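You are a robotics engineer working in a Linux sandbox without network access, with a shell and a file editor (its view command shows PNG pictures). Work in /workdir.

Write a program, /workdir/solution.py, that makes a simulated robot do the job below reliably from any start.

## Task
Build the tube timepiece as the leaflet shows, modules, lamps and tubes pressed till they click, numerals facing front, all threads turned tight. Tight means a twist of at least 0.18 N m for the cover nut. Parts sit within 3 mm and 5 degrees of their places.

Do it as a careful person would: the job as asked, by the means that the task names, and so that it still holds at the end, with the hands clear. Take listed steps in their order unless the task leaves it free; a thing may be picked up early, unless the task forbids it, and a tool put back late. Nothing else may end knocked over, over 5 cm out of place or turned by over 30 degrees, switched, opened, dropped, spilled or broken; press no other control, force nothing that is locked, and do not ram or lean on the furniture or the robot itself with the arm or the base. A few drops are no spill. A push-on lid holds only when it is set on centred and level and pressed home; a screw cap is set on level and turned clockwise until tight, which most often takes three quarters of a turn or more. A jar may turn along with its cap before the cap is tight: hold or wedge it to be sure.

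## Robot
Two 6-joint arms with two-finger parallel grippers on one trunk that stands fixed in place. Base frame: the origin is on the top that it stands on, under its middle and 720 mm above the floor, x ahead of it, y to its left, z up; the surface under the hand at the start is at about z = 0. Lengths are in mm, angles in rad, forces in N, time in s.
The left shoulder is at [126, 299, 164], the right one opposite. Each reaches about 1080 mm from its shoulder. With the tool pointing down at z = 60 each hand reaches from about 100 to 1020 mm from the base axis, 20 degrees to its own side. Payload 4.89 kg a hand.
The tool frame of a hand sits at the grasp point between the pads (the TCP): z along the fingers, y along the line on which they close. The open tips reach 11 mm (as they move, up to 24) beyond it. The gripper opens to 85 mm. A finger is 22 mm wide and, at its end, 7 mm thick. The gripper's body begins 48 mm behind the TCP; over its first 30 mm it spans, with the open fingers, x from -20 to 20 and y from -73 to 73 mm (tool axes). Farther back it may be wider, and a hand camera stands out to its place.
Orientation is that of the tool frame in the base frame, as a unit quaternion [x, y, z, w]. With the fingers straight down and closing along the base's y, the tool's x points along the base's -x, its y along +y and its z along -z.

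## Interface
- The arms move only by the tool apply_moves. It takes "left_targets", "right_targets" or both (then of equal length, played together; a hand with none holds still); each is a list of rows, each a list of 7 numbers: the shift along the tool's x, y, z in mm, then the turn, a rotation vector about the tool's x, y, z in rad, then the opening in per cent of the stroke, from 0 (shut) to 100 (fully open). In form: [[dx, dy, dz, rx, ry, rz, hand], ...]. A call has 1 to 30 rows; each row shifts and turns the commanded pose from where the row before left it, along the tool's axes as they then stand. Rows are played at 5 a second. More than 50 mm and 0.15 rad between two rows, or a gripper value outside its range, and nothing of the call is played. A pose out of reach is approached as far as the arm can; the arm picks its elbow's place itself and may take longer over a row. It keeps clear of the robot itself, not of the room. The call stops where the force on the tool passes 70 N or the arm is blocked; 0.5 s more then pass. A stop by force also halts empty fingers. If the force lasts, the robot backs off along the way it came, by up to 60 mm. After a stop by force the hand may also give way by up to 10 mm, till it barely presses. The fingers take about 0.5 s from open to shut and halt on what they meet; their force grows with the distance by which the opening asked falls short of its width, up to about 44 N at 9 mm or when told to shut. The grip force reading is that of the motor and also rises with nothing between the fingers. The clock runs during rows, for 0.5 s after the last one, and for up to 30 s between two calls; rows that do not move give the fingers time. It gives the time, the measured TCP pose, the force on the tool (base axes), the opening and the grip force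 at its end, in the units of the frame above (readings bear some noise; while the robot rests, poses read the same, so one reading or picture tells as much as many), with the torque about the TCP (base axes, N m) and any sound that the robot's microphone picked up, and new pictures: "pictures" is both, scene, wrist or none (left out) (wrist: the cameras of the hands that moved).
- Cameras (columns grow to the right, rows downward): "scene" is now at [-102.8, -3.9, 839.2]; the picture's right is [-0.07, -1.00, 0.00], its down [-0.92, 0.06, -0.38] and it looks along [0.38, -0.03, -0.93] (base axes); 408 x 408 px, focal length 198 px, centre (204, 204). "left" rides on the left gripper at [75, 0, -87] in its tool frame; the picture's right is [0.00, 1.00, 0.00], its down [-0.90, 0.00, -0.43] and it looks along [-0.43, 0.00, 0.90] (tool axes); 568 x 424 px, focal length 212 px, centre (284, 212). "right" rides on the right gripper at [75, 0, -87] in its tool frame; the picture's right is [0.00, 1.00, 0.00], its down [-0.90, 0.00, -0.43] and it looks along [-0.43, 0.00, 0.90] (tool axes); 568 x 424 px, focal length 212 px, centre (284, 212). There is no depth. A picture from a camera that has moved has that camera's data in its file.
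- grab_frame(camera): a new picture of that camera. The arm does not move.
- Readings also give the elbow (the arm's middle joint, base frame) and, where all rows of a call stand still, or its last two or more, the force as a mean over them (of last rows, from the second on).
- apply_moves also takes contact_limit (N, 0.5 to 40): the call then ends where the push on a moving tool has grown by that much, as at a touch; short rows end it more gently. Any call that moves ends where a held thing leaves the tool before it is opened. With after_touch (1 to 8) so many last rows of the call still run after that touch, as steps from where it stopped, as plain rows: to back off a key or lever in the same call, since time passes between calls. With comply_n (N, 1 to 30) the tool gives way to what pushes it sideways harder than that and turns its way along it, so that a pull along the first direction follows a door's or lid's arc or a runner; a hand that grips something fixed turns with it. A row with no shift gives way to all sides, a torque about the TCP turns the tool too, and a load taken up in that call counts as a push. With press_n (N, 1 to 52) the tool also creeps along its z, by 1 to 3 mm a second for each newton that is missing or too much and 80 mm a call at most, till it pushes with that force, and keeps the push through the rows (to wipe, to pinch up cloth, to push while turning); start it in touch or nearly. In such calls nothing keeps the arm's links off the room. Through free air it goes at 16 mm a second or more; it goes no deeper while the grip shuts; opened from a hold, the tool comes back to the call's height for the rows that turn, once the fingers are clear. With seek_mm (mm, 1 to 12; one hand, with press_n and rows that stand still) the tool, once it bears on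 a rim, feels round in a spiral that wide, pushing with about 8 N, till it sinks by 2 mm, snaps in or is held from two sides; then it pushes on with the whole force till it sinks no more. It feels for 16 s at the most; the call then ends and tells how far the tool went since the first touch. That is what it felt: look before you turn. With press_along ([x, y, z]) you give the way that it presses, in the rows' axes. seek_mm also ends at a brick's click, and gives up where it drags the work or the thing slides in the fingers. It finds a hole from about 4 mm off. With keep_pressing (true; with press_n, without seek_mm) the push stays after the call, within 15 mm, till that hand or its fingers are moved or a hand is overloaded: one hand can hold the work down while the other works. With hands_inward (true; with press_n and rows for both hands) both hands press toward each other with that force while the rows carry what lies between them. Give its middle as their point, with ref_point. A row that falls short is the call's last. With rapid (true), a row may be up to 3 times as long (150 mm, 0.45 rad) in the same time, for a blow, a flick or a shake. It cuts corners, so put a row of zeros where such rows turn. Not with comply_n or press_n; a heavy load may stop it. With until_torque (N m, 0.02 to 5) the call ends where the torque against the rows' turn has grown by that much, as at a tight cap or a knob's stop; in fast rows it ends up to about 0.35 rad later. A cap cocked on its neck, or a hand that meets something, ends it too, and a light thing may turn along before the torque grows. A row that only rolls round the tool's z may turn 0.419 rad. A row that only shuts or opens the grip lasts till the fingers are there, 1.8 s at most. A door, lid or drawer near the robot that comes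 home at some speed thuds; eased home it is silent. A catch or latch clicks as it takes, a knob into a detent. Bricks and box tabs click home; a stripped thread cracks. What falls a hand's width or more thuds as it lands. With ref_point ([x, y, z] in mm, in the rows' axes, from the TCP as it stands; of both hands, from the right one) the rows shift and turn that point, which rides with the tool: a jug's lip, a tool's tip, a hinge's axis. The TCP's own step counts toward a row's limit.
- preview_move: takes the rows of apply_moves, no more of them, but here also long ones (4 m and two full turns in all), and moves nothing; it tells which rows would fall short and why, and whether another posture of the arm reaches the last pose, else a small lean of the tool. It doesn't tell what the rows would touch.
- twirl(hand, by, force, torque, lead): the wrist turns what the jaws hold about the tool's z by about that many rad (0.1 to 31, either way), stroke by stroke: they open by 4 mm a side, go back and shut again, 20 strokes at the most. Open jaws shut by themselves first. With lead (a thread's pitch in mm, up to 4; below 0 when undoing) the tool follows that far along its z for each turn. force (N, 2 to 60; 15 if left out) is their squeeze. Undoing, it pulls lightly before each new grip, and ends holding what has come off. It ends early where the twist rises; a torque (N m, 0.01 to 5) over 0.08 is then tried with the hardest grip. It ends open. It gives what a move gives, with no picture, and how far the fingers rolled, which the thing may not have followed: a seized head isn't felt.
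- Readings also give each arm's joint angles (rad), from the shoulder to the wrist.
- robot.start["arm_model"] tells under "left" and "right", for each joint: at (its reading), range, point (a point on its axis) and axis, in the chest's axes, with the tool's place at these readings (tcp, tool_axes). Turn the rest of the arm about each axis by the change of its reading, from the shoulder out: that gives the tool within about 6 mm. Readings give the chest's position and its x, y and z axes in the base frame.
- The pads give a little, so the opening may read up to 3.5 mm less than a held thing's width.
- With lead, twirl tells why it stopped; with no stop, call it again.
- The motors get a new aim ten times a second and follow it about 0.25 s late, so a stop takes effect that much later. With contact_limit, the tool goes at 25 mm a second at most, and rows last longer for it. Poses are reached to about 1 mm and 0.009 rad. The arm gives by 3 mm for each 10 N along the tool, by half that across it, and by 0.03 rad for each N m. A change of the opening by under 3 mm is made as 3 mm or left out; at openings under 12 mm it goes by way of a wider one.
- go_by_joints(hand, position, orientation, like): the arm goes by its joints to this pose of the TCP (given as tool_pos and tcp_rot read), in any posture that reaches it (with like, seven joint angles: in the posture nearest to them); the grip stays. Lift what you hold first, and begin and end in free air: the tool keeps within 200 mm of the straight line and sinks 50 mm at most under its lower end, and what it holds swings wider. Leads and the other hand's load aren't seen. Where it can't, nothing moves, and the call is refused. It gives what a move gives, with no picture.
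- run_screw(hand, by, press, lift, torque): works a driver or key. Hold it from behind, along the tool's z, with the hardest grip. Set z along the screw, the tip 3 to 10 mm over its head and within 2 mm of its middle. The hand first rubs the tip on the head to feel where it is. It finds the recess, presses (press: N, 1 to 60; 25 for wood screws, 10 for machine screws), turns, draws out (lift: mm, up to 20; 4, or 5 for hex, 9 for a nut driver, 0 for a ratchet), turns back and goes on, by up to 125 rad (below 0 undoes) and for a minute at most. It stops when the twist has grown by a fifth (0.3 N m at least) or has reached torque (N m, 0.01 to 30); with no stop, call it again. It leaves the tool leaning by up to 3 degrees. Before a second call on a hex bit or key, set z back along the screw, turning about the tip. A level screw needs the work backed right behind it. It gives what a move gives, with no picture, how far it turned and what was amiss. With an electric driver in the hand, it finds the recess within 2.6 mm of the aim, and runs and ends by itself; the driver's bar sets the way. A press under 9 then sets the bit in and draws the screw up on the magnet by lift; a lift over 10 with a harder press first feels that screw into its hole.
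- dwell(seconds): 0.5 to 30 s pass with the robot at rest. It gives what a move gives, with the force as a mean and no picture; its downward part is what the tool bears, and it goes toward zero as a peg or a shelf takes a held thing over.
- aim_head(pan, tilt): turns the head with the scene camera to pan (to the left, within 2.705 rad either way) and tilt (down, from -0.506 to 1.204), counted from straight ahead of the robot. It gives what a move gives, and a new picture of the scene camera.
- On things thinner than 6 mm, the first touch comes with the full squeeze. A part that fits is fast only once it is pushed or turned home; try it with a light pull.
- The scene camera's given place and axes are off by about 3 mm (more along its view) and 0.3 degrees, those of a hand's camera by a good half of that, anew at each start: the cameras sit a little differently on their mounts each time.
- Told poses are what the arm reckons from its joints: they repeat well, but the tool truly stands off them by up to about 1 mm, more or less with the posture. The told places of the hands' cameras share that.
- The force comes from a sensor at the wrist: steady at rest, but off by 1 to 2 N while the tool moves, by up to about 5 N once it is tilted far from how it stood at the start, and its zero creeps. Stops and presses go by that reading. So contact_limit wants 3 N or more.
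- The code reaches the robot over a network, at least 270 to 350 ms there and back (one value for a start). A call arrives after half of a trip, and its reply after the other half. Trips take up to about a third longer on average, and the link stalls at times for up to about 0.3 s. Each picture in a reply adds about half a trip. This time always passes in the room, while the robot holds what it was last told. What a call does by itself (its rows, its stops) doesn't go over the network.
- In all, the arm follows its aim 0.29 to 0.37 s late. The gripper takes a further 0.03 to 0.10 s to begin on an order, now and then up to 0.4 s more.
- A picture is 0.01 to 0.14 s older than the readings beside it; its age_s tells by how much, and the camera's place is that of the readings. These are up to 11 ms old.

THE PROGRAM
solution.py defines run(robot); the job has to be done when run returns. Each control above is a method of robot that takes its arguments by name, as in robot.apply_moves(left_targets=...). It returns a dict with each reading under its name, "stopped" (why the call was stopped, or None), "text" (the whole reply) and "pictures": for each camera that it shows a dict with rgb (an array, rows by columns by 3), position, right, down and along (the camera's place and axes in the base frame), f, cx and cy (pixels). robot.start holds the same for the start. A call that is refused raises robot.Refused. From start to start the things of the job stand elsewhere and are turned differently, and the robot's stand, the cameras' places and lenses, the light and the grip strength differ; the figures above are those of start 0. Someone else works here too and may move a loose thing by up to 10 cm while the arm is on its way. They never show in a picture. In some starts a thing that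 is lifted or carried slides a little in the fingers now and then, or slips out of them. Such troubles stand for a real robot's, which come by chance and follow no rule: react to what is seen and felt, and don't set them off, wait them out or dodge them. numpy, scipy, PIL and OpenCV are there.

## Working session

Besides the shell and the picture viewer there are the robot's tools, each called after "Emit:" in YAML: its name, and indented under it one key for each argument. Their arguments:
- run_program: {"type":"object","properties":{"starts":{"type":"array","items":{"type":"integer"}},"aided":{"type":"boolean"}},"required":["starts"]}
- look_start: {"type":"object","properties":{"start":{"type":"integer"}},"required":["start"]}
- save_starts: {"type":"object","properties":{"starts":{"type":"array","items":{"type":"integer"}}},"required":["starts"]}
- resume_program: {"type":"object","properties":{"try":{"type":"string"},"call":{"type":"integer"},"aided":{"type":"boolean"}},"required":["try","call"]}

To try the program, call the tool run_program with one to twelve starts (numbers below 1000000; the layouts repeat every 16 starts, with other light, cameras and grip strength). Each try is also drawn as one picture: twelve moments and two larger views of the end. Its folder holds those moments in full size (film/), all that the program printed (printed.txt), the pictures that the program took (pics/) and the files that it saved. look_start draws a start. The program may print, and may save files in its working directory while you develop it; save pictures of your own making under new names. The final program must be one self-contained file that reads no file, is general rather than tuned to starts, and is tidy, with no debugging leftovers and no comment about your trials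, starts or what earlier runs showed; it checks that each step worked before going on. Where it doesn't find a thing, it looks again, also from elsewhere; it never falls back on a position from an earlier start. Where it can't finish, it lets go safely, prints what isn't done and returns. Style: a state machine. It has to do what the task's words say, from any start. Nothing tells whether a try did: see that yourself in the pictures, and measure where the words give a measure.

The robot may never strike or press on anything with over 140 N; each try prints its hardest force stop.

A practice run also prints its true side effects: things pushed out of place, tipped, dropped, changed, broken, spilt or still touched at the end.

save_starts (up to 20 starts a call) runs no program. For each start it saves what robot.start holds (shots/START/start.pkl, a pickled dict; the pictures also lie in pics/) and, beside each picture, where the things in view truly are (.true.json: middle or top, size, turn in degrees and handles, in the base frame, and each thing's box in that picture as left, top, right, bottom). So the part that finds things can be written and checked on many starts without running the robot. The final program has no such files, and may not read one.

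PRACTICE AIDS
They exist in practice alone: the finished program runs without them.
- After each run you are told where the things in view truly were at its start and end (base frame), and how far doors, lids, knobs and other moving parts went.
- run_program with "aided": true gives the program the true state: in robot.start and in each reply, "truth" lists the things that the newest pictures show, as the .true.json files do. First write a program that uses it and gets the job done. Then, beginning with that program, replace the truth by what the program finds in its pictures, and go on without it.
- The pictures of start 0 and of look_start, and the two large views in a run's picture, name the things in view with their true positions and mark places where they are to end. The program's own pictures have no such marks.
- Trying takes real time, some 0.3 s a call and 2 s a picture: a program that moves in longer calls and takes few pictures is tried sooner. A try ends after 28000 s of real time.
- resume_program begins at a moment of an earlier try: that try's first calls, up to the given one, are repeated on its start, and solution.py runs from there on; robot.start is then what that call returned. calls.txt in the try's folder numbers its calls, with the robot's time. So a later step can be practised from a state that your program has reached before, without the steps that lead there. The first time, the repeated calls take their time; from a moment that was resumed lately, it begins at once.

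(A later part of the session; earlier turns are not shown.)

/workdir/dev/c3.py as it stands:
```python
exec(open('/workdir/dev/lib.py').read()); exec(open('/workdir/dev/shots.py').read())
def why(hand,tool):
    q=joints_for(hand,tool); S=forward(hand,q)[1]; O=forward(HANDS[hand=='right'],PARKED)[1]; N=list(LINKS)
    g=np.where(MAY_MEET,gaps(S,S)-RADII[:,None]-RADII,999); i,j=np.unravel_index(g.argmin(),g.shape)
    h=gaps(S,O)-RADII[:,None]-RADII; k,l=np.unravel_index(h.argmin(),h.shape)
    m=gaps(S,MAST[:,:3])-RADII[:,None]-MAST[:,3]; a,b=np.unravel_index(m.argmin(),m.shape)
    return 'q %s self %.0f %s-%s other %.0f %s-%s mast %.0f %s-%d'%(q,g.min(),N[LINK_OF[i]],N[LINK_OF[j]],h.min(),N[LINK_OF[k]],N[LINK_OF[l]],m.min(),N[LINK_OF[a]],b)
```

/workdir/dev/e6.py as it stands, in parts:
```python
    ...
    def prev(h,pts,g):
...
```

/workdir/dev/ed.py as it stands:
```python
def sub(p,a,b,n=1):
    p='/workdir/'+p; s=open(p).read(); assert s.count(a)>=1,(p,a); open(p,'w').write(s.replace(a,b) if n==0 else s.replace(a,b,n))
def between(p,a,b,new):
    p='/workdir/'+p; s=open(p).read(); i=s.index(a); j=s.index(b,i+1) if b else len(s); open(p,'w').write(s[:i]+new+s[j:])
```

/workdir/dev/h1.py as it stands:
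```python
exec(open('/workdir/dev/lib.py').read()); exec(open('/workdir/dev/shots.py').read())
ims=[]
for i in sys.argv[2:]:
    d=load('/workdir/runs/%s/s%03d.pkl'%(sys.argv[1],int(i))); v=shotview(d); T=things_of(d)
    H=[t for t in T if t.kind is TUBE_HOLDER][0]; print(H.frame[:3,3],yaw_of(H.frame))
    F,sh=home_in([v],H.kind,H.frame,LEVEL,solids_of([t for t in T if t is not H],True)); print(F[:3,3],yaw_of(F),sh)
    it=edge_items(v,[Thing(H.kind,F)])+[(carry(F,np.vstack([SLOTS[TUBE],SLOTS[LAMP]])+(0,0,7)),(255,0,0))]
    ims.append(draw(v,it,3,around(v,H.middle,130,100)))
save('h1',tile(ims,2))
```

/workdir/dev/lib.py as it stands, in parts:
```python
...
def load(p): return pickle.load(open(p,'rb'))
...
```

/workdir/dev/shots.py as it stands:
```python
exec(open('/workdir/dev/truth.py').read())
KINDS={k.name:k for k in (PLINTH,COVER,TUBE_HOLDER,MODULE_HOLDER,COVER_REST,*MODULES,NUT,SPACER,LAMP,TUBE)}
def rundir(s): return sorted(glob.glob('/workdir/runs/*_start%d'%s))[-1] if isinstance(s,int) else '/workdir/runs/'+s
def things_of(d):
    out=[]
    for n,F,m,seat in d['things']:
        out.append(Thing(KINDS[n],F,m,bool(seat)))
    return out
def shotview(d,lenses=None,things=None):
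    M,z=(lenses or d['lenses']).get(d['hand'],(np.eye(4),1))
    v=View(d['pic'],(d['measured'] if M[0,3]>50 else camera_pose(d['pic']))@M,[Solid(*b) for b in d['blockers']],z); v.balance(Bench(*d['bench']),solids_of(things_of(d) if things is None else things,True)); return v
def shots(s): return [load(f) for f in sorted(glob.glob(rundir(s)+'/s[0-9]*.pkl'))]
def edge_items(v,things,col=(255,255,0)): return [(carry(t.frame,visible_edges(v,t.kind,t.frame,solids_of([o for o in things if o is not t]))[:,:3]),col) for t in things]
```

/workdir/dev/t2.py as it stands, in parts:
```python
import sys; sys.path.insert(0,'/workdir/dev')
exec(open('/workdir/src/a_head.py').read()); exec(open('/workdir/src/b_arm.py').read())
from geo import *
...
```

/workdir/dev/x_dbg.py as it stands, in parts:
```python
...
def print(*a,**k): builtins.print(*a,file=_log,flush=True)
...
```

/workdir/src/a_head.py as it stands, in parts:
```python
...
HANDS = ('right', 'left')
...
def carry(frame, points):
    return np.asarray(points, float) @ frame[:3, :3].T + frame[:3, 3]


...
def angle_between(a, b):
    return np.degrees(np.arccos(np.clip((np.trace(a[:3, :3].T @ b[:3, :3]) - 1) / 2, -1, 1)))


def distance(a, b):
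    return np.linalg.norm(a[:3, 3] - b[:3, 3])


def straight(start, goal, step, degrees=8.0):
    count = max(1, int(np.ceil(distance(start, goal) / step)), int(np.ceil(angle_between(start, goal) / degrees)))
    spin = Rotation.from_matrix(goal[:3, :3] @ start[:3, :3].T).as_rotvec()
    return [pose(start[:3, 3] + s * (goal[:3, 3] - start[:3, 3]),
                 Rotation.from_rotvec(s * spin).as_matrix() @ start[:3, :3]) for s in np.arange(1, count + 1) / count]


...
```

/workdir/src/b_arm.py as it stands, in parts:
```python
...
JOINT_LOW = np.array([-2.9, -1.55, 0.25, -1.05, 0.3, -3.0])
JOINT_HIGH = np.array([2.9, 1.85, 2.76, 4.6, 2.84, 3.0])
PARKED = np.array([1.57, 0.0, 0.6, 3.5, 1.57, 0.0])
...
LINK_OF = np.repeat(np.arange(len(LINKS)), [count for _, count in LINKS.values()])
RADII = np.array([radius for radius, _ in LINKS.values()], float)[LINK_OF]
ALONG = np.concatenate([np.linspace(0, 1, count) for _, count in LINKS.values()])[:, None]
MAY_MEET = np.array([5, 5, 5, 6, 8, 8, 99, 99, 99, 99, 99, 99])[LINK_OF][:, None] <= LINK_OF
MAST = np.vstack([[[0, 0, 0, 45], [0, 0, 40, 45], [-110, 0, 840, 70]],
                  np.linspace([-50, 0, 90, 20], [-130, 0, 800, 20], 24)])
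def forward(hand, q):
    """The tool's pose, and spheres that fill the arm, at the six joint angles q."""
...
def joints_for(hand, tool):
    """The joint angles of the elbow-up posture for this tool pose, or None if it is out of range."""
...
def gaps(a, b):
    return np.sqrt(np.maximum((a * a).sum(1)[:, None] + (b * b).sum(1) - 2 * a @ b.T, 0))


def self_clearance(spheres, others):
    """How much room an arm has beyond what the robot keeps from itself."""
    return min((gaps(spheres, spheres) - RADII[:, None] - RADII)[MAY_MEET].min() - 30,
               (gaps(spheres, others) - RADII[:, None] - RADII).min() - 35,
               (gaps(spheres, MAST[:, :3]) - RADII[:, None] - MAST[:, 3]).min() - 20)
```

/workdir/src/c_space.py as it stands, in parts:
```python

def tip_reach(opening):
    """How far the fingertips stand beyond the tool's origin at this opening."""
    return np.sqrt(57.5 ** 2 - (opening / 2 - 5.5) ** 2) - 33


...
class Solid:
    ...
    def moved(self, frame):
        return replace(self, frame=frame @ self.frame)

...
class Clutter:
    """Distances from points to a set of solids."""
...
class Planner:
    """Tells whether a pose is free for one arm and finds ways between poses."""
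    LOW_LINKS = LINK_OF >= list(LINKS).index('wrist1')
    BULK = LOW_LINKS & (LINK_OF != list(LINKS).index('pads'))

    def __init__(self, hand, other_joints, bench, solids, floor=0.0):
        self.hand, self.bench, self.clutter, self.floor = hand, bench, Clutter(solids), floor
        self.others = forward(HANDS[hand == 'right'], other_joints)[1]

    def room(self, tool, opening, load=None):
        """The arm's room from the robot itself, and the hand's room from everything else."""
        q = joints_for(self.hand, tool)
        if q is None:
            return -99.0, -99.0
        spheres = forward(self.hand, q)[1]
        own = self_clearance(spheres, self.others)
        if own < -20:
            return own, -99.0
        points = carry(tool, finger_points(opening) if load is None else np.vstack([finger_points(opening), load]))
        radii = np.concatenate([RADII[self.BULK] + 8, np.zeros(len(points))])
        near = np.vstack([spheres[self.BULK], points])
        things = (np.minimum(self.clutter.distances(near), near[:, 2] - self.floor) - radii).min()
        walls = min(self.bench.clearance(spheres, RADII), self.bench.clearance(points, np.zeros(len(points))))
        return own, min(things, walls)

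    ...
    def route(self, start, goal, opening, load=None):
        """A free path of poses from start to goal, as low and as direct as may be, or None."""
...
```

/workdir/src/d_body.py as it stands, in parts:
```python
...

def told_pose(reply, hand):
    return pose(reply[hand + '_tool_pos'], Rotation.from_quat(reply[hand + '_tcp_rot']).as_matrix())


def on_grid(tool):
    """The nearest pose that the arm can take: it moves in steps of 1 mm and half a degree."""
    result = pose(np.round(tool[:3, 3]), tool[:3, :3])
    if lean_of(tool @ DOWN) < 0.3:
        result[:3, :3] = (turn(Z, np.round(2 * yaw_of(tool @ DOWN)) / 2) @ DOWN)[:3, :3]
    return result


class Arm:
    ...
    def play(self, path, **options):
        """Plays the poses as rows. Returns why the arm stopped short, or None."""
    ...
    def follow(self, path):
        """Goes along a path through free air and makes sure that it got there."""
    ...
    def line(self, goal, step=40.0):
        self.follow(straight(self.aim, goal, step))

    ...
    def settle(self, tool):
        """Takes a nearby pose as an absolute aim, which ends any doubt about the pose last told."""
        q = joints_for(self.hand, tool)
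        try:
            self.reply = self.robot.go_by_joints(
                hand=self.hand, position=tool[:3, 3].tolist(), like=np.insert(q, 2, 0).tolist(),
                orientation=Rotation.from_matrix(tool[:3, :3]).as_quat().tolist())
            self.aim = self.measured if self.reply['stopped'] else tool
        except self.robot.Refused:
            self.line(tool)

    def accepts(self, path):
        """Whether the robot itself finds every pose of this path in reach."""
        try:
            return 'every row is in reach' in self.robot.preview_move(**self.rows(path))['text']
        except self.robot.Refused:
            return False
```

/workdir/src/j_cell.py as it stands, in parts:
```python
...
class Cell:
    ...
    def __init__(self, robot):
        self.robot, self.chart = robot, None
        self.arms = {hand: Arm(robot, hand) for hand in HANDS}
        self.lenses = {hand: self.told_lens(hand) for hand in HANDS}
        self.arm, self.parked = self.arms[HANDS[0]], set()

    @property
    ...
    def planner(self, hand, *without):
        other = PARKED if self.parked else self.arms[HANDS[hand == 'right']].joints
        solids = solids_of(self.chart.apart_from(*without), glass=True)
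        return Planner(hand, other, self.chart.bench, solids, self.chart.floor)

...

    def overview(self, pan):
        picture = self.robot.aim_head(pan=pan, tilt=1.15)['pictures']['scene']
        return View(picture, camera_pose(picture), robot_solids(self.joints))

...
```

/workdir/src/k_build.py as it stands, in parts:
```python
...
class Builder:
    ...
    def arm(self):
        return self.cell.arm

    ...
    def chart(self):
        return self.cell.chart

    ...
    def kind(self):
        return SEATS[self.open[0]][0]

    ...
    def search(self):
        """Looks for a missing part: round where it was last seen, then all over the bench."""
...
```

```bash
cd /workdir && cat dev/prevfit.py | head -50; cat dev/layouts.py; cat dev/truth.py; ls shots
```

```text
import sys; sys.path.insert(0,'dev')
from kin0 import *
import json,re
def segd(a,b,c,d):
    t=np.linspace(0,1,60)[:,None]; P=a+(b-a)*t
    u=d-c; s=np.clip((P-c)@u/max(u@u,1e-9),0,1)[:,None]
    return np.linalg.norm(P-c-s*u,axis=1).min()
def caps(h,q):
    c=chain(h,q); n=c['n']; R=c['R']; tz=R[:,2]; p=c['p']
    return dict(base=(c['B']-Z*164,c['B']-Z*100,75),sh=(c['B']-Z*100,c['B']+Z*20,60),u0=(c['S']-100*n,c['S']+20*n,60),u1=(c['S'],c['S']+400*c['u'],50),
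      f0=(c['E']+20*n,c['E']+140*n,55),f1=(c['E']+10*c['f'],c['E']+390*c['f'],38),w1=(c['W1']-20*n,c['W1']+120*n,40),w2=(c['W2']-20*c['e'],c['W3'],40),w3=(c['W3']-20*tz,c['W3']+60*tz,40),
      g=(c['W3']+100*tz,p-85*tz,40),fing=(p+R@[0,-50,-50],p+R@[0,50,-50],23),fl=(p+R@[0,-50,-50],p+R@[0,-46,0],11),fr=(p+R@[0,50,-50],p+R@[0,46,0],11),cam=(p+R@[80,-10,-100],p+R@[80,10,-100],20))
D=json.load(open('runs/008_start0/prev.json'))
for d in D:
    m=re.search(r'\(row (\d+): (.*?); short by ([\d.]+) mm and ([\d.]+)',d['text'])
    if not m: print(d['tag'],d['text'][:100]); continue
    k=int(m[1]); a=np.array(d['P'][k-1][0]); b=np.array(d['P'][k][0]); R=np.array(d['P'][k][1])
    p=b+(a-b)/np.linalg.norm(a-b)*float(m[3])
    q=ik('right',p,R,d['tag']=='own1')
    if q is None: print(d['tag'],p,m[2],'noik'); continue
    A=caps('right',q); B=caps('left',d['ql']); res=[]
    names=list(A)
    for i,x in enumerate(names):
        for y in names[:i]:
            if (y in('base','sh','u0') and x in names[5:]) or (y=='u1' and x in names[6:]) or (y in ('f0','f1') and x in names[8:]):
                res.append((segd(*A[x][:2],*A[y][:2])-A[x][2]-A[y][2],x+'-'+y))
        for y in B: res.append((segd(*A[x][:2],*B[y][:2])-A[x][2]-B[y][2],x+'-L'+y))
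        res.append((segd(*A[x][:2],Z*0,Z*40)-A[x][2]-45,x+'-foot'))
        res.append((segd(*A[x][:2],np.array([-60,0,100.]),np.array([-130,0,800.]))-A[x][2]-20,x+'-mast'))
    res.sort()
    print(d['tag'],k,p.round().astype(int),m[2][-16:],m[4],q[[0,1,3,4,6]].round(2),[(int(v),n) for v,n in res[:2]])
import json,glob,numpy as np,cv2
def layout(s):
    d=f'/workdir/runs/00{5 if s<8 else 6}_start{s}/truth.json'
    return json.load(open(d))
COL={'clock plinth':(0,140,0),'cover spacer':(0,160,220),'cover nut':(120,160,160),'digit tube':(90,90,90),'dot lamp':(0,100,255),'supply module':(0,0,220),'controller module':(220,60,0),'timekeeper module':(200,0,160),'clock cover':(0,0,0),'leaflet':(180,180,180)}
if __name__=='__main__':
    ims=[]
    k=0.27
    for s in range(16):
        im=np.full((220,440,3),255,np.uint8)
        P=lambda x,y:(int((950-y)*k),int((660-x)*k))
        for b in ((60,420),(60,-420)):
            cv2.circle(im,P(*b),int(75*k),(200,150,100),-1); cv2.circle(im,P(*b),int(230*k),(200,200,200),1); cv2.circle(im,P(*b),int(915*k),(200,200,255),1)
        cv2.circle(im,P(0,0),int(40*k),(50,50,50),-1)
        for t in layout(s):
            c=np.array(t['centre'][:2]); a=np.radians(t['yaw']); u=np.array([np.cos(a),np.sin(a)]); v=np.array([-u[1],u[0]])
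            L,W=t['size'][:2]
            if t['tilt']>60: L,W=t['size'][0],t['size'][2]
            pts=np.array([P(*(c+u*i*L/2+v*j*W/2)) for i,j in((1,1),(1,-1),(-1,-1),(-1,1))])
            col=COL.get(t['name'],(220,220,150))
            if t['name'] in COL and t['name']!='leaflet': cv2.fillPoly(im,[pts],col)
            else: cv2.polylines(im,[pts],True,col)
            if t['name']=='clock plinth': cv2.line(im,P(*(c-v*35+u*120)),P(*(c-v*35-u*120)),(255,255,255),1)
            if t['tilt']: print(s,t['name'],t['centre'],t['yaw'],t['tilt'])
        n={k_:sum(t['name']==k_ for t in layout(s)) for k_ in COL}
        if [n['cover spacer'],n['cover nut'],n['digit tube'],n['dot lamp']]!=[2,2,6,2]: print(s,n)
        cv2.putText(im,str(s),(5,15),0,0.5,(0,0,0),1); cv2.rectangle(im,(0,0),(439,219),(0,0,0))
        ims.append(im)
    cv2.imwrite('/workdir/view/a.png',np.vstack([np.hstack(ims[i:i+4]) for i in range(0,16,4)]))
    S={}
    for s in range(16):
        for t in layout(s): S[t['name']]=t['size']
    print(S)
exec(open('/workdir/dev/d1.py').read().split("if __name__=='__main__':\n  for")[0])
KIND={v:k for k,v in NAMES.items()}
BENCH={0:(440,470),1:(438,424),2:(438,676),3:(440,520),4:(438,470),5:(438,470),6:(390,474),7:(438,472),8:(385,424),9:(440,472),10:(390,922),11:(438,470),12:(440,472),13:(440,472),14:(440,472),15:(390,422)}
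def true_things(s,L=None):
    L=L or layout(s); out=[]; H=holder_from(L); out.append(Thing(TUBE_HOLDER,H))
    for t in L:
        k=KIND.get(t['name'])
        if not k: continue
        x,y,z=t['centre']
        if k is PLINTH: F=upright(x,y,0,t['yaw'])
        elif t['tilt'] and k is LAMP: F=upright(x,y,0,t['yaw'])@k.lying(90)
        elif t['tilt'] and k is TIMEKEEPER: F=upright(x,y,0,t['yaw'])@k.lying(36)
        elif t['tilt']: F=upright(x,y,z,t['yaw'])@turn(Y,12)@pose(-k.middle)
        else: F=upright(x,y,{COVER:12,TUBE:7,LAMP:7}.get(k,7 if k in MODULES and z>14 else 0),t['yaw'])
        out.append(Thing(k,F))
        if k is COVER: out.append(Thing(COVER_REST,upright(x,y,0,t['yaw'])))
    M=[t for t in out if t.kind in MODULES and abs(t.frame[2,3]-7)<.01]
    m=M[0]; out.append(Thing(MODULE_HOLDER,shifted(m.frame@pose(({SUPPLY:-72,CONTROLLER:5,TIMEKEEPER:82}[m.kind],0,0)),-7*Z)))
    if s==2: out.append(Thing(LAMP,H@pose((75,26,7))))
    if s==10: out.append(Thing(NUT,upright(330,520,0)))
    return out
0
1
10
11
12
13
14
15
2
3
4
5
6
7
8
9
```

```bash
cd /workdir && python3 dev/layouts.py
```

```text
2 {'clock plinth': 1, 'cover spacer': 2, 'cover nut': 2, 'digit tube': 6, 'dot lamp': 1, 'supply module': 1, 'controller module': 1, 'timekeeper module': 1, 'clock cover': 1, 'leaflet': 0}
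4 dot lamp [308.0, 186.0, 6.0] -100.0 90
8 supply module [355.0, -483.0, 13.0] -69.0 12
8 timekeeper module [320.0, -234.0, 8.0] -134.0 35
10 {'clock plinth': 1, 'cover spacer': 2, 'cover nut': 1, 'digit tube': 6, 'dot lamp': 2, 'supply module': 1, 'controller module': 1, 'timekeeper module': 1, 'clock cover': 1, 'leaflet': 3}
11 dot lamp [326.0, 161.0, 6.0] -133.0 90
{'clock plinth': [272.0, 90.0, 52.0], 'cover spacer': [13.0, 13.0, 12.0], 'clock cover': [262.0, 38.0, 4.0], 'controller module': [44.0, 24.0, 17.0], 'timekeeper module': [36.0, 24.0, 17.0], 'cover nut': [26.0, 26.0, 15.0], 'digit tube': [19.0, 19.0, 64.0], 'dot lamp': [12.0, 12.0, 43.0], 'leaflet': [420.0, 193.0, 265.0], 'cover rest': [184.0, 50.0, 12.0], 'supply module': [50.0, 24.0, 19.0], 'yellow scrap tray': [190.0, 100.0, 25.0], 'hood nut': [26.0, 26.0, 15.0], 'inlet hood': [151.0, 56.0, 34.0], 'fleece cassette': [151.0, 56.0, 20.0], 'new cassette': [151.0, 56.0, 20.0], 'gear axle': [6.0, 6.0, 64.0], 'axle holder': [190.0, 40.0, 24.0], 'module holder': [215.0, 36.0, 14.0], 'long spacer': [13.0, 13.0, 27.0], 'pillar': [13.0, 13.0, 48.0], 'clogged cassette': [151.0, 56.0, 20.0], 'carbon cassette': [151.0, 56.0, 20.0], 'tube holder': [190.0, 88.0, 14.0]}
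```

View /workdir/view/a.png

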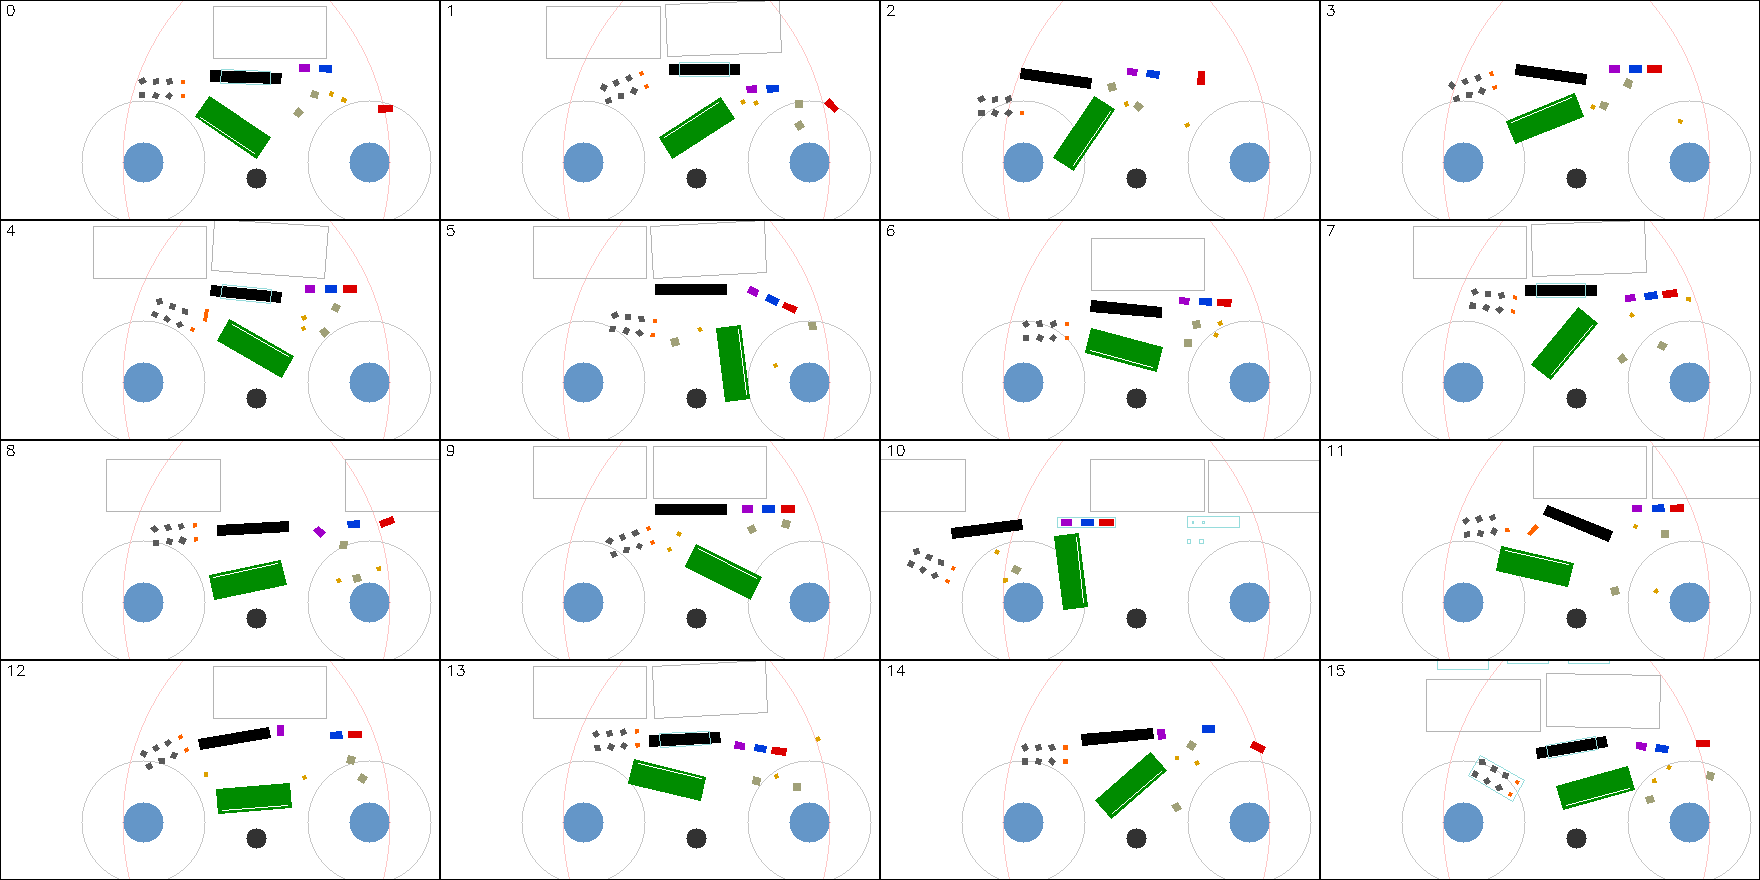

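```bash
cd /workdir && python3 - <<'E'
import pickle,numpy as np
s=pickle.load(open('shots/0/start.pkl','rb'))
for j in s['arm_model']['right'].items(): print(j[0], str(j[1])[:900])
E
ls dev/h1.py dev/h2.py; cat dev/h2.py | head -30; grep -n "nut\|twist\|stroke" runs/040_start22/log.txt | sed -n 1,60p | cut -c1-130
```

```text
at [0.68068, 0.34854, 0.0, 1.36712, 1.71618, 1.57062, 0.68068]
range [[-2.96706, 2.96706], [-1.65806, 1.95477], [0.0, 0.0], [0.03491, 2.86234], [-1.15192, 4.76475], [-2.96706, 2.96706], [-3.05433, 3.05433]]
point [[60.0, -420.0, 0.0], [-26.8, -312.8, 0.0], [-26.8, -312.8, 0.0], [168.4, -323.2, 399.5], [469.9, -79.1, 342.9], [389.9, 19.6, 342.9], [467.7, 82.6, 242.9]]
axis [[0.0, 0.0, 1.0], [-0.6293, 0.7771, 0.0], [0.0, 0.0, 0.0], [-0.6293, 0.7771, 0.0], [0.6293, -0.7771, 0.0], [-0.7771, -0.6293, -0.0005], [0.0003, 0.0004, -1.0]]
slides [False, False, False, False, False, False, False]
tcp [467.7, 82.6, 100.9]
tool_axes [[-1.0, 0.0001, -0.0003], [0.0001, 1.0, 0.0004], [0.0003, 0.0004, -1.0]]
dev/h1.py
dev/h2.py
exec(open('/workdir/dev/lib.py').read()); exec(open('/workdir/dev/shots.py').read())
for i in (108,109,114,115):
    d=load('/workdir/runs/039_start21/s%03d.pkl'%i); v=shotview(d); T=things_of(d)
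    H=[t for t in T if t.kind is TUBE_HOLDER][0]; out=[]
    for r1,r2 in ((5,2.6),(5.4,2.9),(5.8,3.2)):
        TUBE_HOLDER.holes=tuple(circle(x, y, HOLDER_TOP, radius, 'black') for y in (-26, 26) for x, radius in ((-75, r1), (-25, r1), (25, r1), (75, r2)))
        F,sh=home_in([v],H.kind,H.frame,LEVEL,solids_of([t for t in T if t is not H],True)); out.append('%s %.2f %.2f'%(F[:3,3],yaw_of(F),sh))
    print(*out,sep=' | ')
19:      nut [ 202. -192.   10.] 0.62(z0 t0 y0) 0.49(z13 t90 y-135) 0.46(z15 t180 y0)
20:      nut [ 268. -219.   10.] 0.61(z0 t0 y0) 0.53(z13 t90 y-127) 0.48(z15 t180 y0)
25:[survey] t 132.1 call 46 cpu 17.9 plinth [178.  46.   0.] y-105 t0 m0.72; tube hol [250. 334.   0.] y-89 t0 m0.00; cover [330. 
180:      nut [ 203. -191.   10.] 0.78(z0 t0 y0) 0.52(z13 t90 y-50) 0.49(z15 t180 y0)
181:[locate] t 559.5 call 259 cpu 0.7 nut [ 202.86 -190.61    0.  ] y0 t0 m0.78
188:      TRUE cover nut off(tool) [-0.3  0.4 -0.6] dyaw 1 tilt 0/0
191:      TRUE cover nut off(tool) [-0.4 -0.3 -0.1] dyaw 1 tilt 0/0
196:      TRUE cover nut off(tool) [-0.2  0.5 -0.8] dyaw 1 tilt 0/0
200:      TRUE cover nut off(tool) [ 0.   0.4 -0.6] dyaw 1 tilt 0/0
204:      stroke 300 height 5.3 [ 2.5 -0.8  2.4] 0.0
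205:      stroke 300 height 5.0 [-1.4  1.6  6.6] 0.01
206:      stroke 300 height 5.1 [-1.2  5.6  6.5] 0.0
207:      stroke 300 height 4.6 [-1.9  4.5  4.7] -0.01
208:      stroke 300 height 3.5 [2.6 0.8 5.3] 0.0
209:      stroke 300 height 2.9 [-1.   0.9  3.4] 0.0
210:      stroke 300 height 1.7 [-1.1  1.   3.4] 0.02
212:      twist -0.12 height 1.3
213:      twist 0.19 height 1.3
214:      twist 0.12 height 1.3
215:      twist 0.27 height 1.3
216:      twist 0.19 height 1.2
217:      twist 0.37 height 1.2
224:      nut [ 236. -301.   10.] 0.77(z0 t0 y0) 0.50(z15 t180 y0) 0.41(z13 t90 y88)
225:[locate] t 735.6 call 337 cpu 0.5 nut [ 271.88 -220.71    0.  ] y0 t0 m0.61
228:      nut [ 236. -300.   10.] 0.81(z0 t0 y0) 0.54(z13 t90 y-131) 0.51(z15 t180 y0)
229:[locate] t 746.9 call 343 cpu 0.5 nut [ 236.19 -299.85    0.  ] y0 t0 m0.81
236:      TRUE cover nut off(tool) [-0.3 -0.1 -0.2] dyaw -83 tilt 0/0
239:      TRUE cover nut off(tool) [ 0.3  0.1 -1. ] dyaw -90 tilt 0/0
244:      TRUE cover nut off(tool) [-0.1 -0.1 -1.5] dyaw -90 tilt 0/0
248:      TRUE cover nut off(tool) [-0.1 -0.1 -1.5] dyaw -90 tilt 0/0
252:      stroke 300 height 5.7 [-0.2  1.2  3.6] 0.01
253:      stroke 300 height 5.0 [-0.9  0.9  3.8] 0.01
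254:      stroke 300 height 4.9 [-0.5  1.3  6.1] 0.02
255:      stroke 300 height 4.1 [-0.4  1.9  5.9] 0.03
256:      stroke 300 height 3.9 [-0.5  0.7  3.4] 0.01
257:      stroke 300 height 3.9 [0.2 1.4 3.4] 0.01
258:      stroke 300 height 3.7 [-0.2  1.2  3.6] 0.01
260:      twist -0.08 height 3.2
261:      twist 0.15 height 3.1
262:      twist 0.20 height 3.1
263:      twist 0.28 height 3.1
264:      twist 0.34 height 3.1
266:screw: the nut jams before it is down
274:      twist -0.31 height 3.2
276:screw: the nut jams before it is down
284:      twist -0.01 height 3.1
285:      twist 0.34 height 3.1
287:screw: the nut jams before it is down
295:      twist -0.15 height 2.9
296:      twist 0.19 height 2.8
297:      twist 0.28 height 2.8
298:      twist 0.34 height 2.8
300:screw: the nut jams before it is down
308:      twist -0.21 height 2.6
309:      twist 0.30 height 2.5
311:screw: the nut jams before it is down
319:      twist -0.15 height 2.7
320:      twist 0.25 height 2.7
321:      twist 0.29 height 2.6
323:screw: the nut jams before it is down
```

```bash
cd /workdir && cat > dev/c6.py <<'E'
exec(open('/workdir/dev/c3.py').read())
D=load('/workdir/runs/044_start9/prev.pkl')
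ok=[];bad=[]
for o,P,t in D:
    m=re.search(r'fall short: row (\d+)',t); k=int(m[1]) if m else len(P)
    for T in P[1:k]: ok.append(joints_for('right',T))
    if m: bad.append((joints_for('right',P[k]),P[k],re.search(r'\(row \d+: ([^;]*)',t)[1]))
ok=np.array([q for q in ok if q is not None])
O=forward('left',PARKED)[1]
print(len(ok),len(bad))
rows=[]
for q,T,w in bad:
    S=forward('right',q)[1]; c=self_clearance(S,O)
    if q[0]>0.9: rows.append((round(q[0],2),round(q[1],2),round(c),w[-14:],why('right',T)[2:]))
for r in sorted(rows)[::2]: print(*r)
for h in np.arange(0.9,1.7,0.1):
    s=ok[(ok[:,0]>h)&(ok[:,0]<h+.1)]
    if len(s): print('%.1f'%h,len(s),s[:,1].min().round(2),s[:,1].max().round(2))
E
python3 dev/c6.py
```

```text
13738 211
0.94 -0.85 -13 e robot's body [ 0.94 -0.85  2.48  1.31  1.81  0.34] self 17 shoulder-pads other 534 gripper-fore mast 181 gripper-13
0.96 0.07 -7 e robot's body [0.96 0.07 2.67 3.04 1.27 2.23] self 72 upper-wrist2 other 322 camera-foot mast 13 knuckles-1
1.02 0.21 -8 e robot's body [1.02 0.21 2.03 1.7  1.07 0.72] self 77 fore-gripper other 246 knuckles-foot mast 12 pads-1
1.06 0.87 -10 e robot's body [1.06 0.87 1.18 1.76 0.91 0.33] self 75 fore-gripper other 25 pads-foot mast 117 elbow-14
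1.08 -0.03 -13 e robot's body [ 1.08 -0.03  2.45  2.49  1.4  -0.58] self 82 fore-gripper other 342 gripper-foot mast 7 pads-1
1.1 1.02 -8 e robot's body [ 1.1   1.02  0.78  1.3   1.05 -0.6 ] self 77 fore-gripper other 27 pads-foot mast 104 elbow-12
1.14 -0.04 12 e robot's body [ 1.14 -0.04  2.39  2.35  1.57  1.44] self 84 fore-gripper other 314 knuckles-foot mast 32 camera-5
1.16 -0.07 11 e robot's body [ 1.16 -0.07  2.34  2.26  1.57  1.39] self 84 fore-gripper other 311 knuckles-foot mast 31 camera-6
1.17 0.22 20 e robot's body [ 1.17  0.22  1.8   1.34  1.34 -0.76] self 81 fore-gripper other 255 gripper-column mast 40 knuckles-7
1.2 0.02 -12 e robot's body [1.2  0.02 2.33 2.35 1.57 0.31] self 84 fore-gripper other 306 knuckles-foot mast 8 pads-1
1.21 -0.04 -17 e robot's body [ 1.21 -0.04  2.45  2.41  1.57  0.09] self 84 fore-gripper other 355 knuckles-foot mast 3 pads-1
1.21 0.95 -22  the other arm [1.21 0.95 0.92 1.87 1.57 1.11] self 84 fore-gripper other 13 camera-column mast 63 elbow-13
1.22 1.11 9 e robot's body [1.22 1.11 0.56 1.67 1.57 0.23] self 84 fore-gripper other 44 camera-column mast 55 elbow-11
1.23 -0.21 -2 e robot's body [ 1.23 -0.21  2.32  2.11  1.57  2.11] self 84 fore-gripper other 328 camera-shoulder mast 18 camera-8
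1.23 -0.07 1 e robot's body [ 1.23 -0.07  2.3   2.43  1.6   0.87] self 84 fore-gripper other 275 knuckles-column mast 21 camera-7
1.23 0.18 -25 e robot's body [ 1.23  0.18  2.26  2.44  1.57 -0.45] self 84 fore-gripper other 281 gripper-foot mast -5 knuckles-1
1.24 -0.04 17 e robot's body [ 1.24 -0.04  2.17  2.11  1.36 -2.54] self 82 fore-gripper other 266 camera-column mast 37 pads-1
1.24 0.03 8 e robot's body [1.24 0.03 2.08 1.73 1.73 1.43] self 82 fore-gripper other 313 gripper-upper mast 28 camera-7
1.24 0.88 -31  the other arm [ 1.24  0.88  0.98  2.    1.42 -2.8 ] self 82 fore-gripper other 4 knuckles-column mast 58 elbow-14
1.25 -0.03 -6 e robot's body [ 1.25 -0.03  2.26  2.23  1.57  2.4 ] self 84 fore-gripper other 265 camera-column mast 14 pads-1
1.25 1.05 24 e robot's body [ 1.25  1.05  0.66  1.31  2.07 -0.34] self 57 fore-camera other 65 gripper-column mast 44 elbow-12
1.26 -0.09 -6 e robot's body [ 1.26 -0.09  2.1   2.01  1.57  1.13] self 84 fore-gripper other 273 knuckles-column mast 14 camera-9
1.26 -0.02 5 e robot's body [ 1.26 -0.02  2.47  2.45  1.78  2.16] self 82 fore-gripper other 327 camera-foot mast 25 camera-4
1.26 0.19 2 e robot's body [1.26 0.19 2.18 2.37 1.57 0.51] self 84 fore-gripper other 237 knuckles-foot mast 22 camera-5
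1.27 -0.15 5 e robot's body [ 1.27 -0.15  2.26  2.1   1.57  0.51] self 84 fore-gripper other 327 knuckles-shoulder mast 25 knuckles-6
1.28 0.75 -4  the other arm [ 1.28  0.75  1.35  2.09  1.57 -1.21] self 84 fore-gripper other 31 gripper-foot mast 64 elbow-15
1.29 -0.04 2 e robot's body [ 1.29 -0.04  2.15  2.11  1.57  2.34] self 84 fore-gripper other 255 camera-column mast 22 knuckles-6
1.29 0.99 -10 e robot's body [1.29 0.99 0.69 1.75 1.76 2.12] self 82 fore-gripper other 25 camera-column mast 35 elbow-13
1.3 0.27 -24 e robot's body [1.3  0.27 2.19 2.45 1.57 2.68] self 84 fore-gripper other 192 camera-foot mast -4 knuckles-1
1.3 0.97 10 e robot's body [1.3  0.97 0.73 1.27 2.17 0.24] self 68 fore-gripper other 49 gripper-column mast 30 elbow-13
1.31 0.11 -2 e robot's body [1.31 0.11 2.06 1.81 1.71 0.12] self 83 fore-gripper other 283 gripper-upper mast 18 pads-1
1.32 0.11 -9 e robot's body [1.32 0.11 2.15 2.25 1.57 2.44] self 84 fore-gripper other 216 camera-shoulder mast 11 pads-1
1.32 0.62 -34  the other arm [1.32 0.62 1.17 1.79 1.57 0.42] self 84 fore-gripper other 1 knuckles-column mast 88 elbow-16
1.33 0.59 -27  the other arm [1.33 0.59 1.28 1.88 1.57 0.37] self 84 fore-gripper other 8 knuckles-column mast 96 elbow-17
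1.34 0.59 -23  the other arm [1.34 0.59 1.22 1.81 1.57 0.41] self 84 fore-gripper other 12 knuckles-column mast 96 elbow-17
1.35 0.31 4 e robot's body [1.35 0.31 2.14 2.63 1.92 1.44] self 78 fore-gripper other 188 knuckles-foot mast 24 wrist1-8
1.35 0.63 -1  the other arm [ 1.35  0.63  1.43  2.05  1.57 -0.53] self 84 fore-gripper other 34 gripper-column mast 85 elbow-16
1.36 -0.09 -1 e robot's body [ 1.36 -0.09  2.06  1.97  1.57  1.9 ] self 84 fore-gripper other 278 knuckles-column mast 19 camera-10
1.36 0.03 8 e robot's body [1.36 0.03 2.13 1.81 1.8  0.63] self 82 fore-gripper other 303 gripper-upper mast 28 knuckles-4
1.37 -0.16 -30 e robot's body [ 1.37 -0.16  2.22  2.06  1.57  2.82] self 84 fore-gripper other 292 camera-column mast -10 knuckles-7
1.37 0.28 -2 e robot's body [1.37 0.28 2.05 2.34 1.57 1.75] self 84 fore-gripper other 182 knuckles-foot mast 18 knuckles-1
1.37 0.62 -32  the other arm [ 1.37  0.62  1.17  1.61  1.48 -1.68] self 83 fore-gripper other 3 knuckles-column mast 88 elbow-16
1.38 0.04 -2 e robot's body [ 1.38  0.04  1.93  1.82  1.7  -0.57] self 83 fore-gripper other 264 gripper-upper mast 18 knuckles-7
1.38 0.62 -19  the other arm [ 1.38  0.62  1.3   2.05  1.74 -0.67] self 82 fore-gripper other 16 gripper-column mast 86 elbow-16
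1.39 0.33 3 e robot's body [1.39 0.33 1.91 2.73 2.11 1.51] self 71 fore-gripper other 131 knuckles-column mast 23 wrist2-10
1.4 0.26 -5 e robot's body [1.4  0.26 1.99 2.17 1.77 2.85] self 82 fore-gripper other 165 camera-column mast 15 wrist2-11
1.41 0.08 -11 e robot's body [ 1.41  0.08  2.2   2.51  2.1  -1.14] self 47 fore-camera other 258 knuckles-column mast 9 wrist2-11
1.43 0.19 -10 e robot's body [ 1.43  0.19  1.87  2.2   1.7  -0.55] self 83 fore-gripper other 181 knuckles-column mast 10 wrist2-13
1.43 0.26 -7 e robot's body [1.43 0.26 1.86 2.44 1.82 1.61] self 81 fore-gripper other 117 knuckles-column mast 13 wrist2-12
1.45 0.11 -19 e robot's body [1.45 0.11 1.96 1.78 1.91 2.38] self 78 fore-gripper other 245 camera-shoulder mast 1 wrist1-13
1.45 0.52 -17  the other arm [1.45 0.52 1.73 2.93 1.93 0.58] self 78 fore-gripper other 18 knuckles-column mast 51 wrist2-9
1.46 0.75 -28  the other arm [1.46 0.75 1.25 1.55 2.24 2.97] self 64 fore-gripper other 7 camera-column mast 46 elbow-15
1.53 0.69 -8 e robot's body [1.53 0.69 1.5  1.43 1.81 2.42] self 82 fore-gripper other 67 gripper-shoulder mast 12 pads-1
0.9 568 -0.88 0.5
1.0 2036 -0.89 1.0
1.1 1976 -0.6 1.05
1.2 1117 -0.46 1.13
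1.3 425 -0.41 0.88
1.4 98 -0.37 0.85
1.5 20 -0.32 0.72
1.6 5 0.12 0.24
```

```bash
cd /workdir && cat > /tmp/e.py <<'E'
import sys; sys.path.insert(0,'/workdir/dev')
from ed import *
# ---- arm model
sub('src/b_arm.py',"""ALONG = np.concatenate(""","""WIDER = RADII + np.array([0, 0, 6, 12, 18, 0, 0, 0, 0, 0, 0, 0])[LINK_OF]
ALONG = np.concatenate(""")
between('src/b_arm.py','    return min((gaps(spheres, spheres)','def tip_reach','''    return min((gaps(spheres, spheres) - WIDER[:, None] - RADII)[MAY_MEET].min() - 30,
               (gaps(spheres, others) - RADII[:, None] - RADII).min() - 35,
               (gaps(spheres, MAST[:, :3]) - WIDER[:, None] - MAST[:, 3]).min() - 26)


''')
# ---- planner
sub('src/c_space.py','''    """Tells whether a pose is free for one arm and finds ways between poses."""''','''    """Tells whether a pose is free for one arm and finds ways between poses, keeping off the shunned postures."""''')
sub('src/c_space.py','''bench, solids, floor=0.0):
        self.hand, self.bench, self.clutter, self.floor = hand, bench, Clutter(solids), floor
''','''bench, solids, floor=0.0, shunned=()):
        self.hand, self.bench, self.clutter, self.floor = hand, bench, Clutter(solids), floor
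        self.shunned = np.reshape(shunned, (-1, 6))
''')
sub('src/c_space.py','''        own = self_clearance(spheres, self.others)
''','''        own = min(self_clearance(spheres, self.others), *(160 * np.linalg.norm(self.shunned - q, axis=1) - 30),
                  *(150 * np.minimum(q - JOINT_LOW, JOINT_HIGH - q)))
''')
# ---- arm
sub('src/d_body.py','''def told_pose(''','''class Blocked(Trouble):
    """The arm has no way to where it should go; it has not moved."""


def told_pose(''')
sub('src/d_body.py','''        except self.robot.Refused:
            self.line(tool)
''','''        except self.robot.Refused:
            self.play(straight(self.aim, tool, 40))
''')
between('src/d_body.py','    def accepts(',None,'''    def balks_at(self, path, beyond=()):
        """The first pose of a path, or of the stops beyond it, that the robot finds out of reach; else None."""
        stops = [*path[::-1 - len(path) // (30 - len(beyond))][::-1], *beyond]
        try:
            short = re.search(r'fall short: row (\\d+)', self.robot.preview_move(**self.rows(stops))['text'])
        except self.robot.Refused:
            return None
        return stops[int(short[1]) - 1] if short else None
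''')
# ---- cell
sub('src/j_cell.py','''        self.arm, self.parked = self.arms[HANDS[0]], set()
''','''        self.arm, self.parked, self.shunned = self.arms[HANDS[0]], set(), []
''')
between('src/j_cell.py','        return Planner(hand, other','    def overview','''        shunned = [joints for whose, joints in self.shunned if whose == hand and joints is not None]
        return Planner(hand, other, self.chart.bench, solids, self.chart.floor, shunned)

    def way(self, arm, stops, load=None, *without):
        """A free way to the first of the stops, such that the robot itself accepts it and the further stops.

        Postures at which this fails are shunned from then on.
        """
        for _ in range(5):
            planner = self.planner(arm.hand, *without)
            escape = planner.escape(arm.aim, arm.opening, load)
            path = planner.route([arm.aim, *escape][-1], stops[0], arm.opening, load)
            balk = stops[0] if path is None else arm.balks_at(escape + path, stops[1:])
            if balk is None:
                return escape + path
            print('      balk',arm.hand,'no route' if path is None else 'refused',balk[:3,3],joints_for(arm.hand,balk),np.round(planner.room(balk,arm.opening,load)))
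            self.shunned.append((arm.hand, joints_for(arm.hand, balk)))
            if any(distance(balk, stop) + angle_between(balk, stop) < 15 for stop in stops):
                break
        raise Blocked(f'no free way for the {arm.hand} arm')

    def travel(self, arm, *stops):
        load = carry(self.chart.held, self.chart.load.kind.points) if self.chart.load else None
        arm.follow(self.way(arm, stops, load))

    def park(self, hand):
        if hand not in self.parked:
            self.travel(self.arms[hand], forward(hand, PARKED)[0])
            self.parked.add(hand)

    def go(self, hand, tool, *beyond):
        """Takes this hand to a pose through free air, with the other arm parked, if it can go on from there."""
        self.park(HANDS[hand == 'right'])
        self.arm = self.arms[hand]
        self.parked.discard(hand)
        self.travel(self.arm, on_grid(tool), *beyond)
        self.arm.settle(on_grid(tool))

''')
E
python3 /tmp/e.py; grep -n "escape\|def route" src/*.py
```

```text
src/c_space.py:156:    def route(self, start, goal, opening, load=None):
src/c_space.py:184:    def escape(self, start, opening, load=None):
src/j_cell.py:42:        escape = planner.escape(arm.aim, arm.opening, load)
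src/j_cell.py:43:        path = planner.route([arm.aim, *escape][-1], tool, arm.opening, load)
src/j_cell.py:46:        arm.follow(escape + path)Traceback (most recent call last):
  File "/tmp/e.py", line 6, in <module>
    between('src/b_arm.py','    return min((gaps(spheres, spheres)','def tip_reach','''    return min((gaps(spheres, spheres) - WIDER[:, None] - RADII)[MAY_MEET].min() - 30,
    ~~~~~~~^^^^^^^^^^^^^^^^^^^^^^^^^^^^^^^^^^^^^^^^^^^^^^^^^^^^^^^^^^^^^^^^^^^^^^^^^^^^^^^^^^^^^^^^^^^^^^^^^^^^^^^^^^^^^^^^^^^^^^^^^^^^^^^^^^^^^^^^^^^^^^^^^^^^^^^^^^^^^^^^^^
                   (gaps(spheres, others) - RADII[:, None] - RADII).min() - 35,
                   ^^^^^^^^^^^^^^^^^^^^^^^^^^^^^^^^^^^^^^^^^^^^^^^^^^^^^^^^^^^^
    ...<2 lines>...
    
    
    ''')
    ^^^^
  File "/workdir/dev/ed.py", line 4, in between
    p='/workdir/'+p; s=open(p).read(); i=s.index(a); j=s.index(b,i+1) if b else len(s); open(p,'w').write(s[:i]+new+s[j:])
                                                       ~~~~~~~^^^^^^^
ValueError: substring not found
```

```bash
cd /workdir && tail -12 src/b_arm.py; head -5 src/c_space.py; cp bak/c8/b_arm.py src/; sed -i "s/'    return min((gaps(spheres, spheres)','def tip_reach',/'    return min((gaps(spheres, spheres)',None,/" /tmp/e.py && python3 - <<'E'
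s=open('/tmp/e.py').read()
s=s.replace(""".min() - 26)


''')""",""".min() - 26)
''')""")
open('/tmp/e.py','w').write(s)
E
python3 /tmp/e.py; tail -8 src/b_arm.py
```

```text
    return q if np.all((q >= JOINT_LOW) & (q <= JOINT_HIGH)) else None


def gaps(a, b):
    return np.sqrt(np.maximum((a * a).sum(1)[:, None] + (b * b).sum(1) - 2 * a @ b.T, 0))


def self_clearance(spheres, others):
    """How much room an arm has beyond what the robot keeps from itself."""
    return min((gaps(spheres, spheres) - RADII[:, None] - RADII)[MAY_MEET].min() - 30,
               (gaps(spheres, others) - RADII[:, None] - RADII).min() - 35,
               (gaps(spheres, MAST[:, :3]) - RADII[:, None] - MAST[:, 3]).min() - 20)


def tip_reach(opening):
    """How far the fingertips stand beyond the tool's origin at this opening."""
    return np.sqrt(57.5 ** 2 - (opening / 2 - 5.5) ** 2) - 33
    return np.sqrt(np.maximum((a * a).sum(1)[:, None] + (b * b).sum(1) - 2 * a @ b.T, 0))


def self_clearance(spheres, others):
    """How much room an arm has beyond what the robot keeps from itself."""
    return min((gaps(spheres, spheres) - WIDER[:, None] - RADII)[MAY_MEET].min() - 30,
               (gaps(spheres, others) - RADII[:, None] - RADII).min() - 35,
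               (gaps(spheres, MAST[:, :3]) - WIDER[:, None] - MAST[:, 3]).min() - 26)
```

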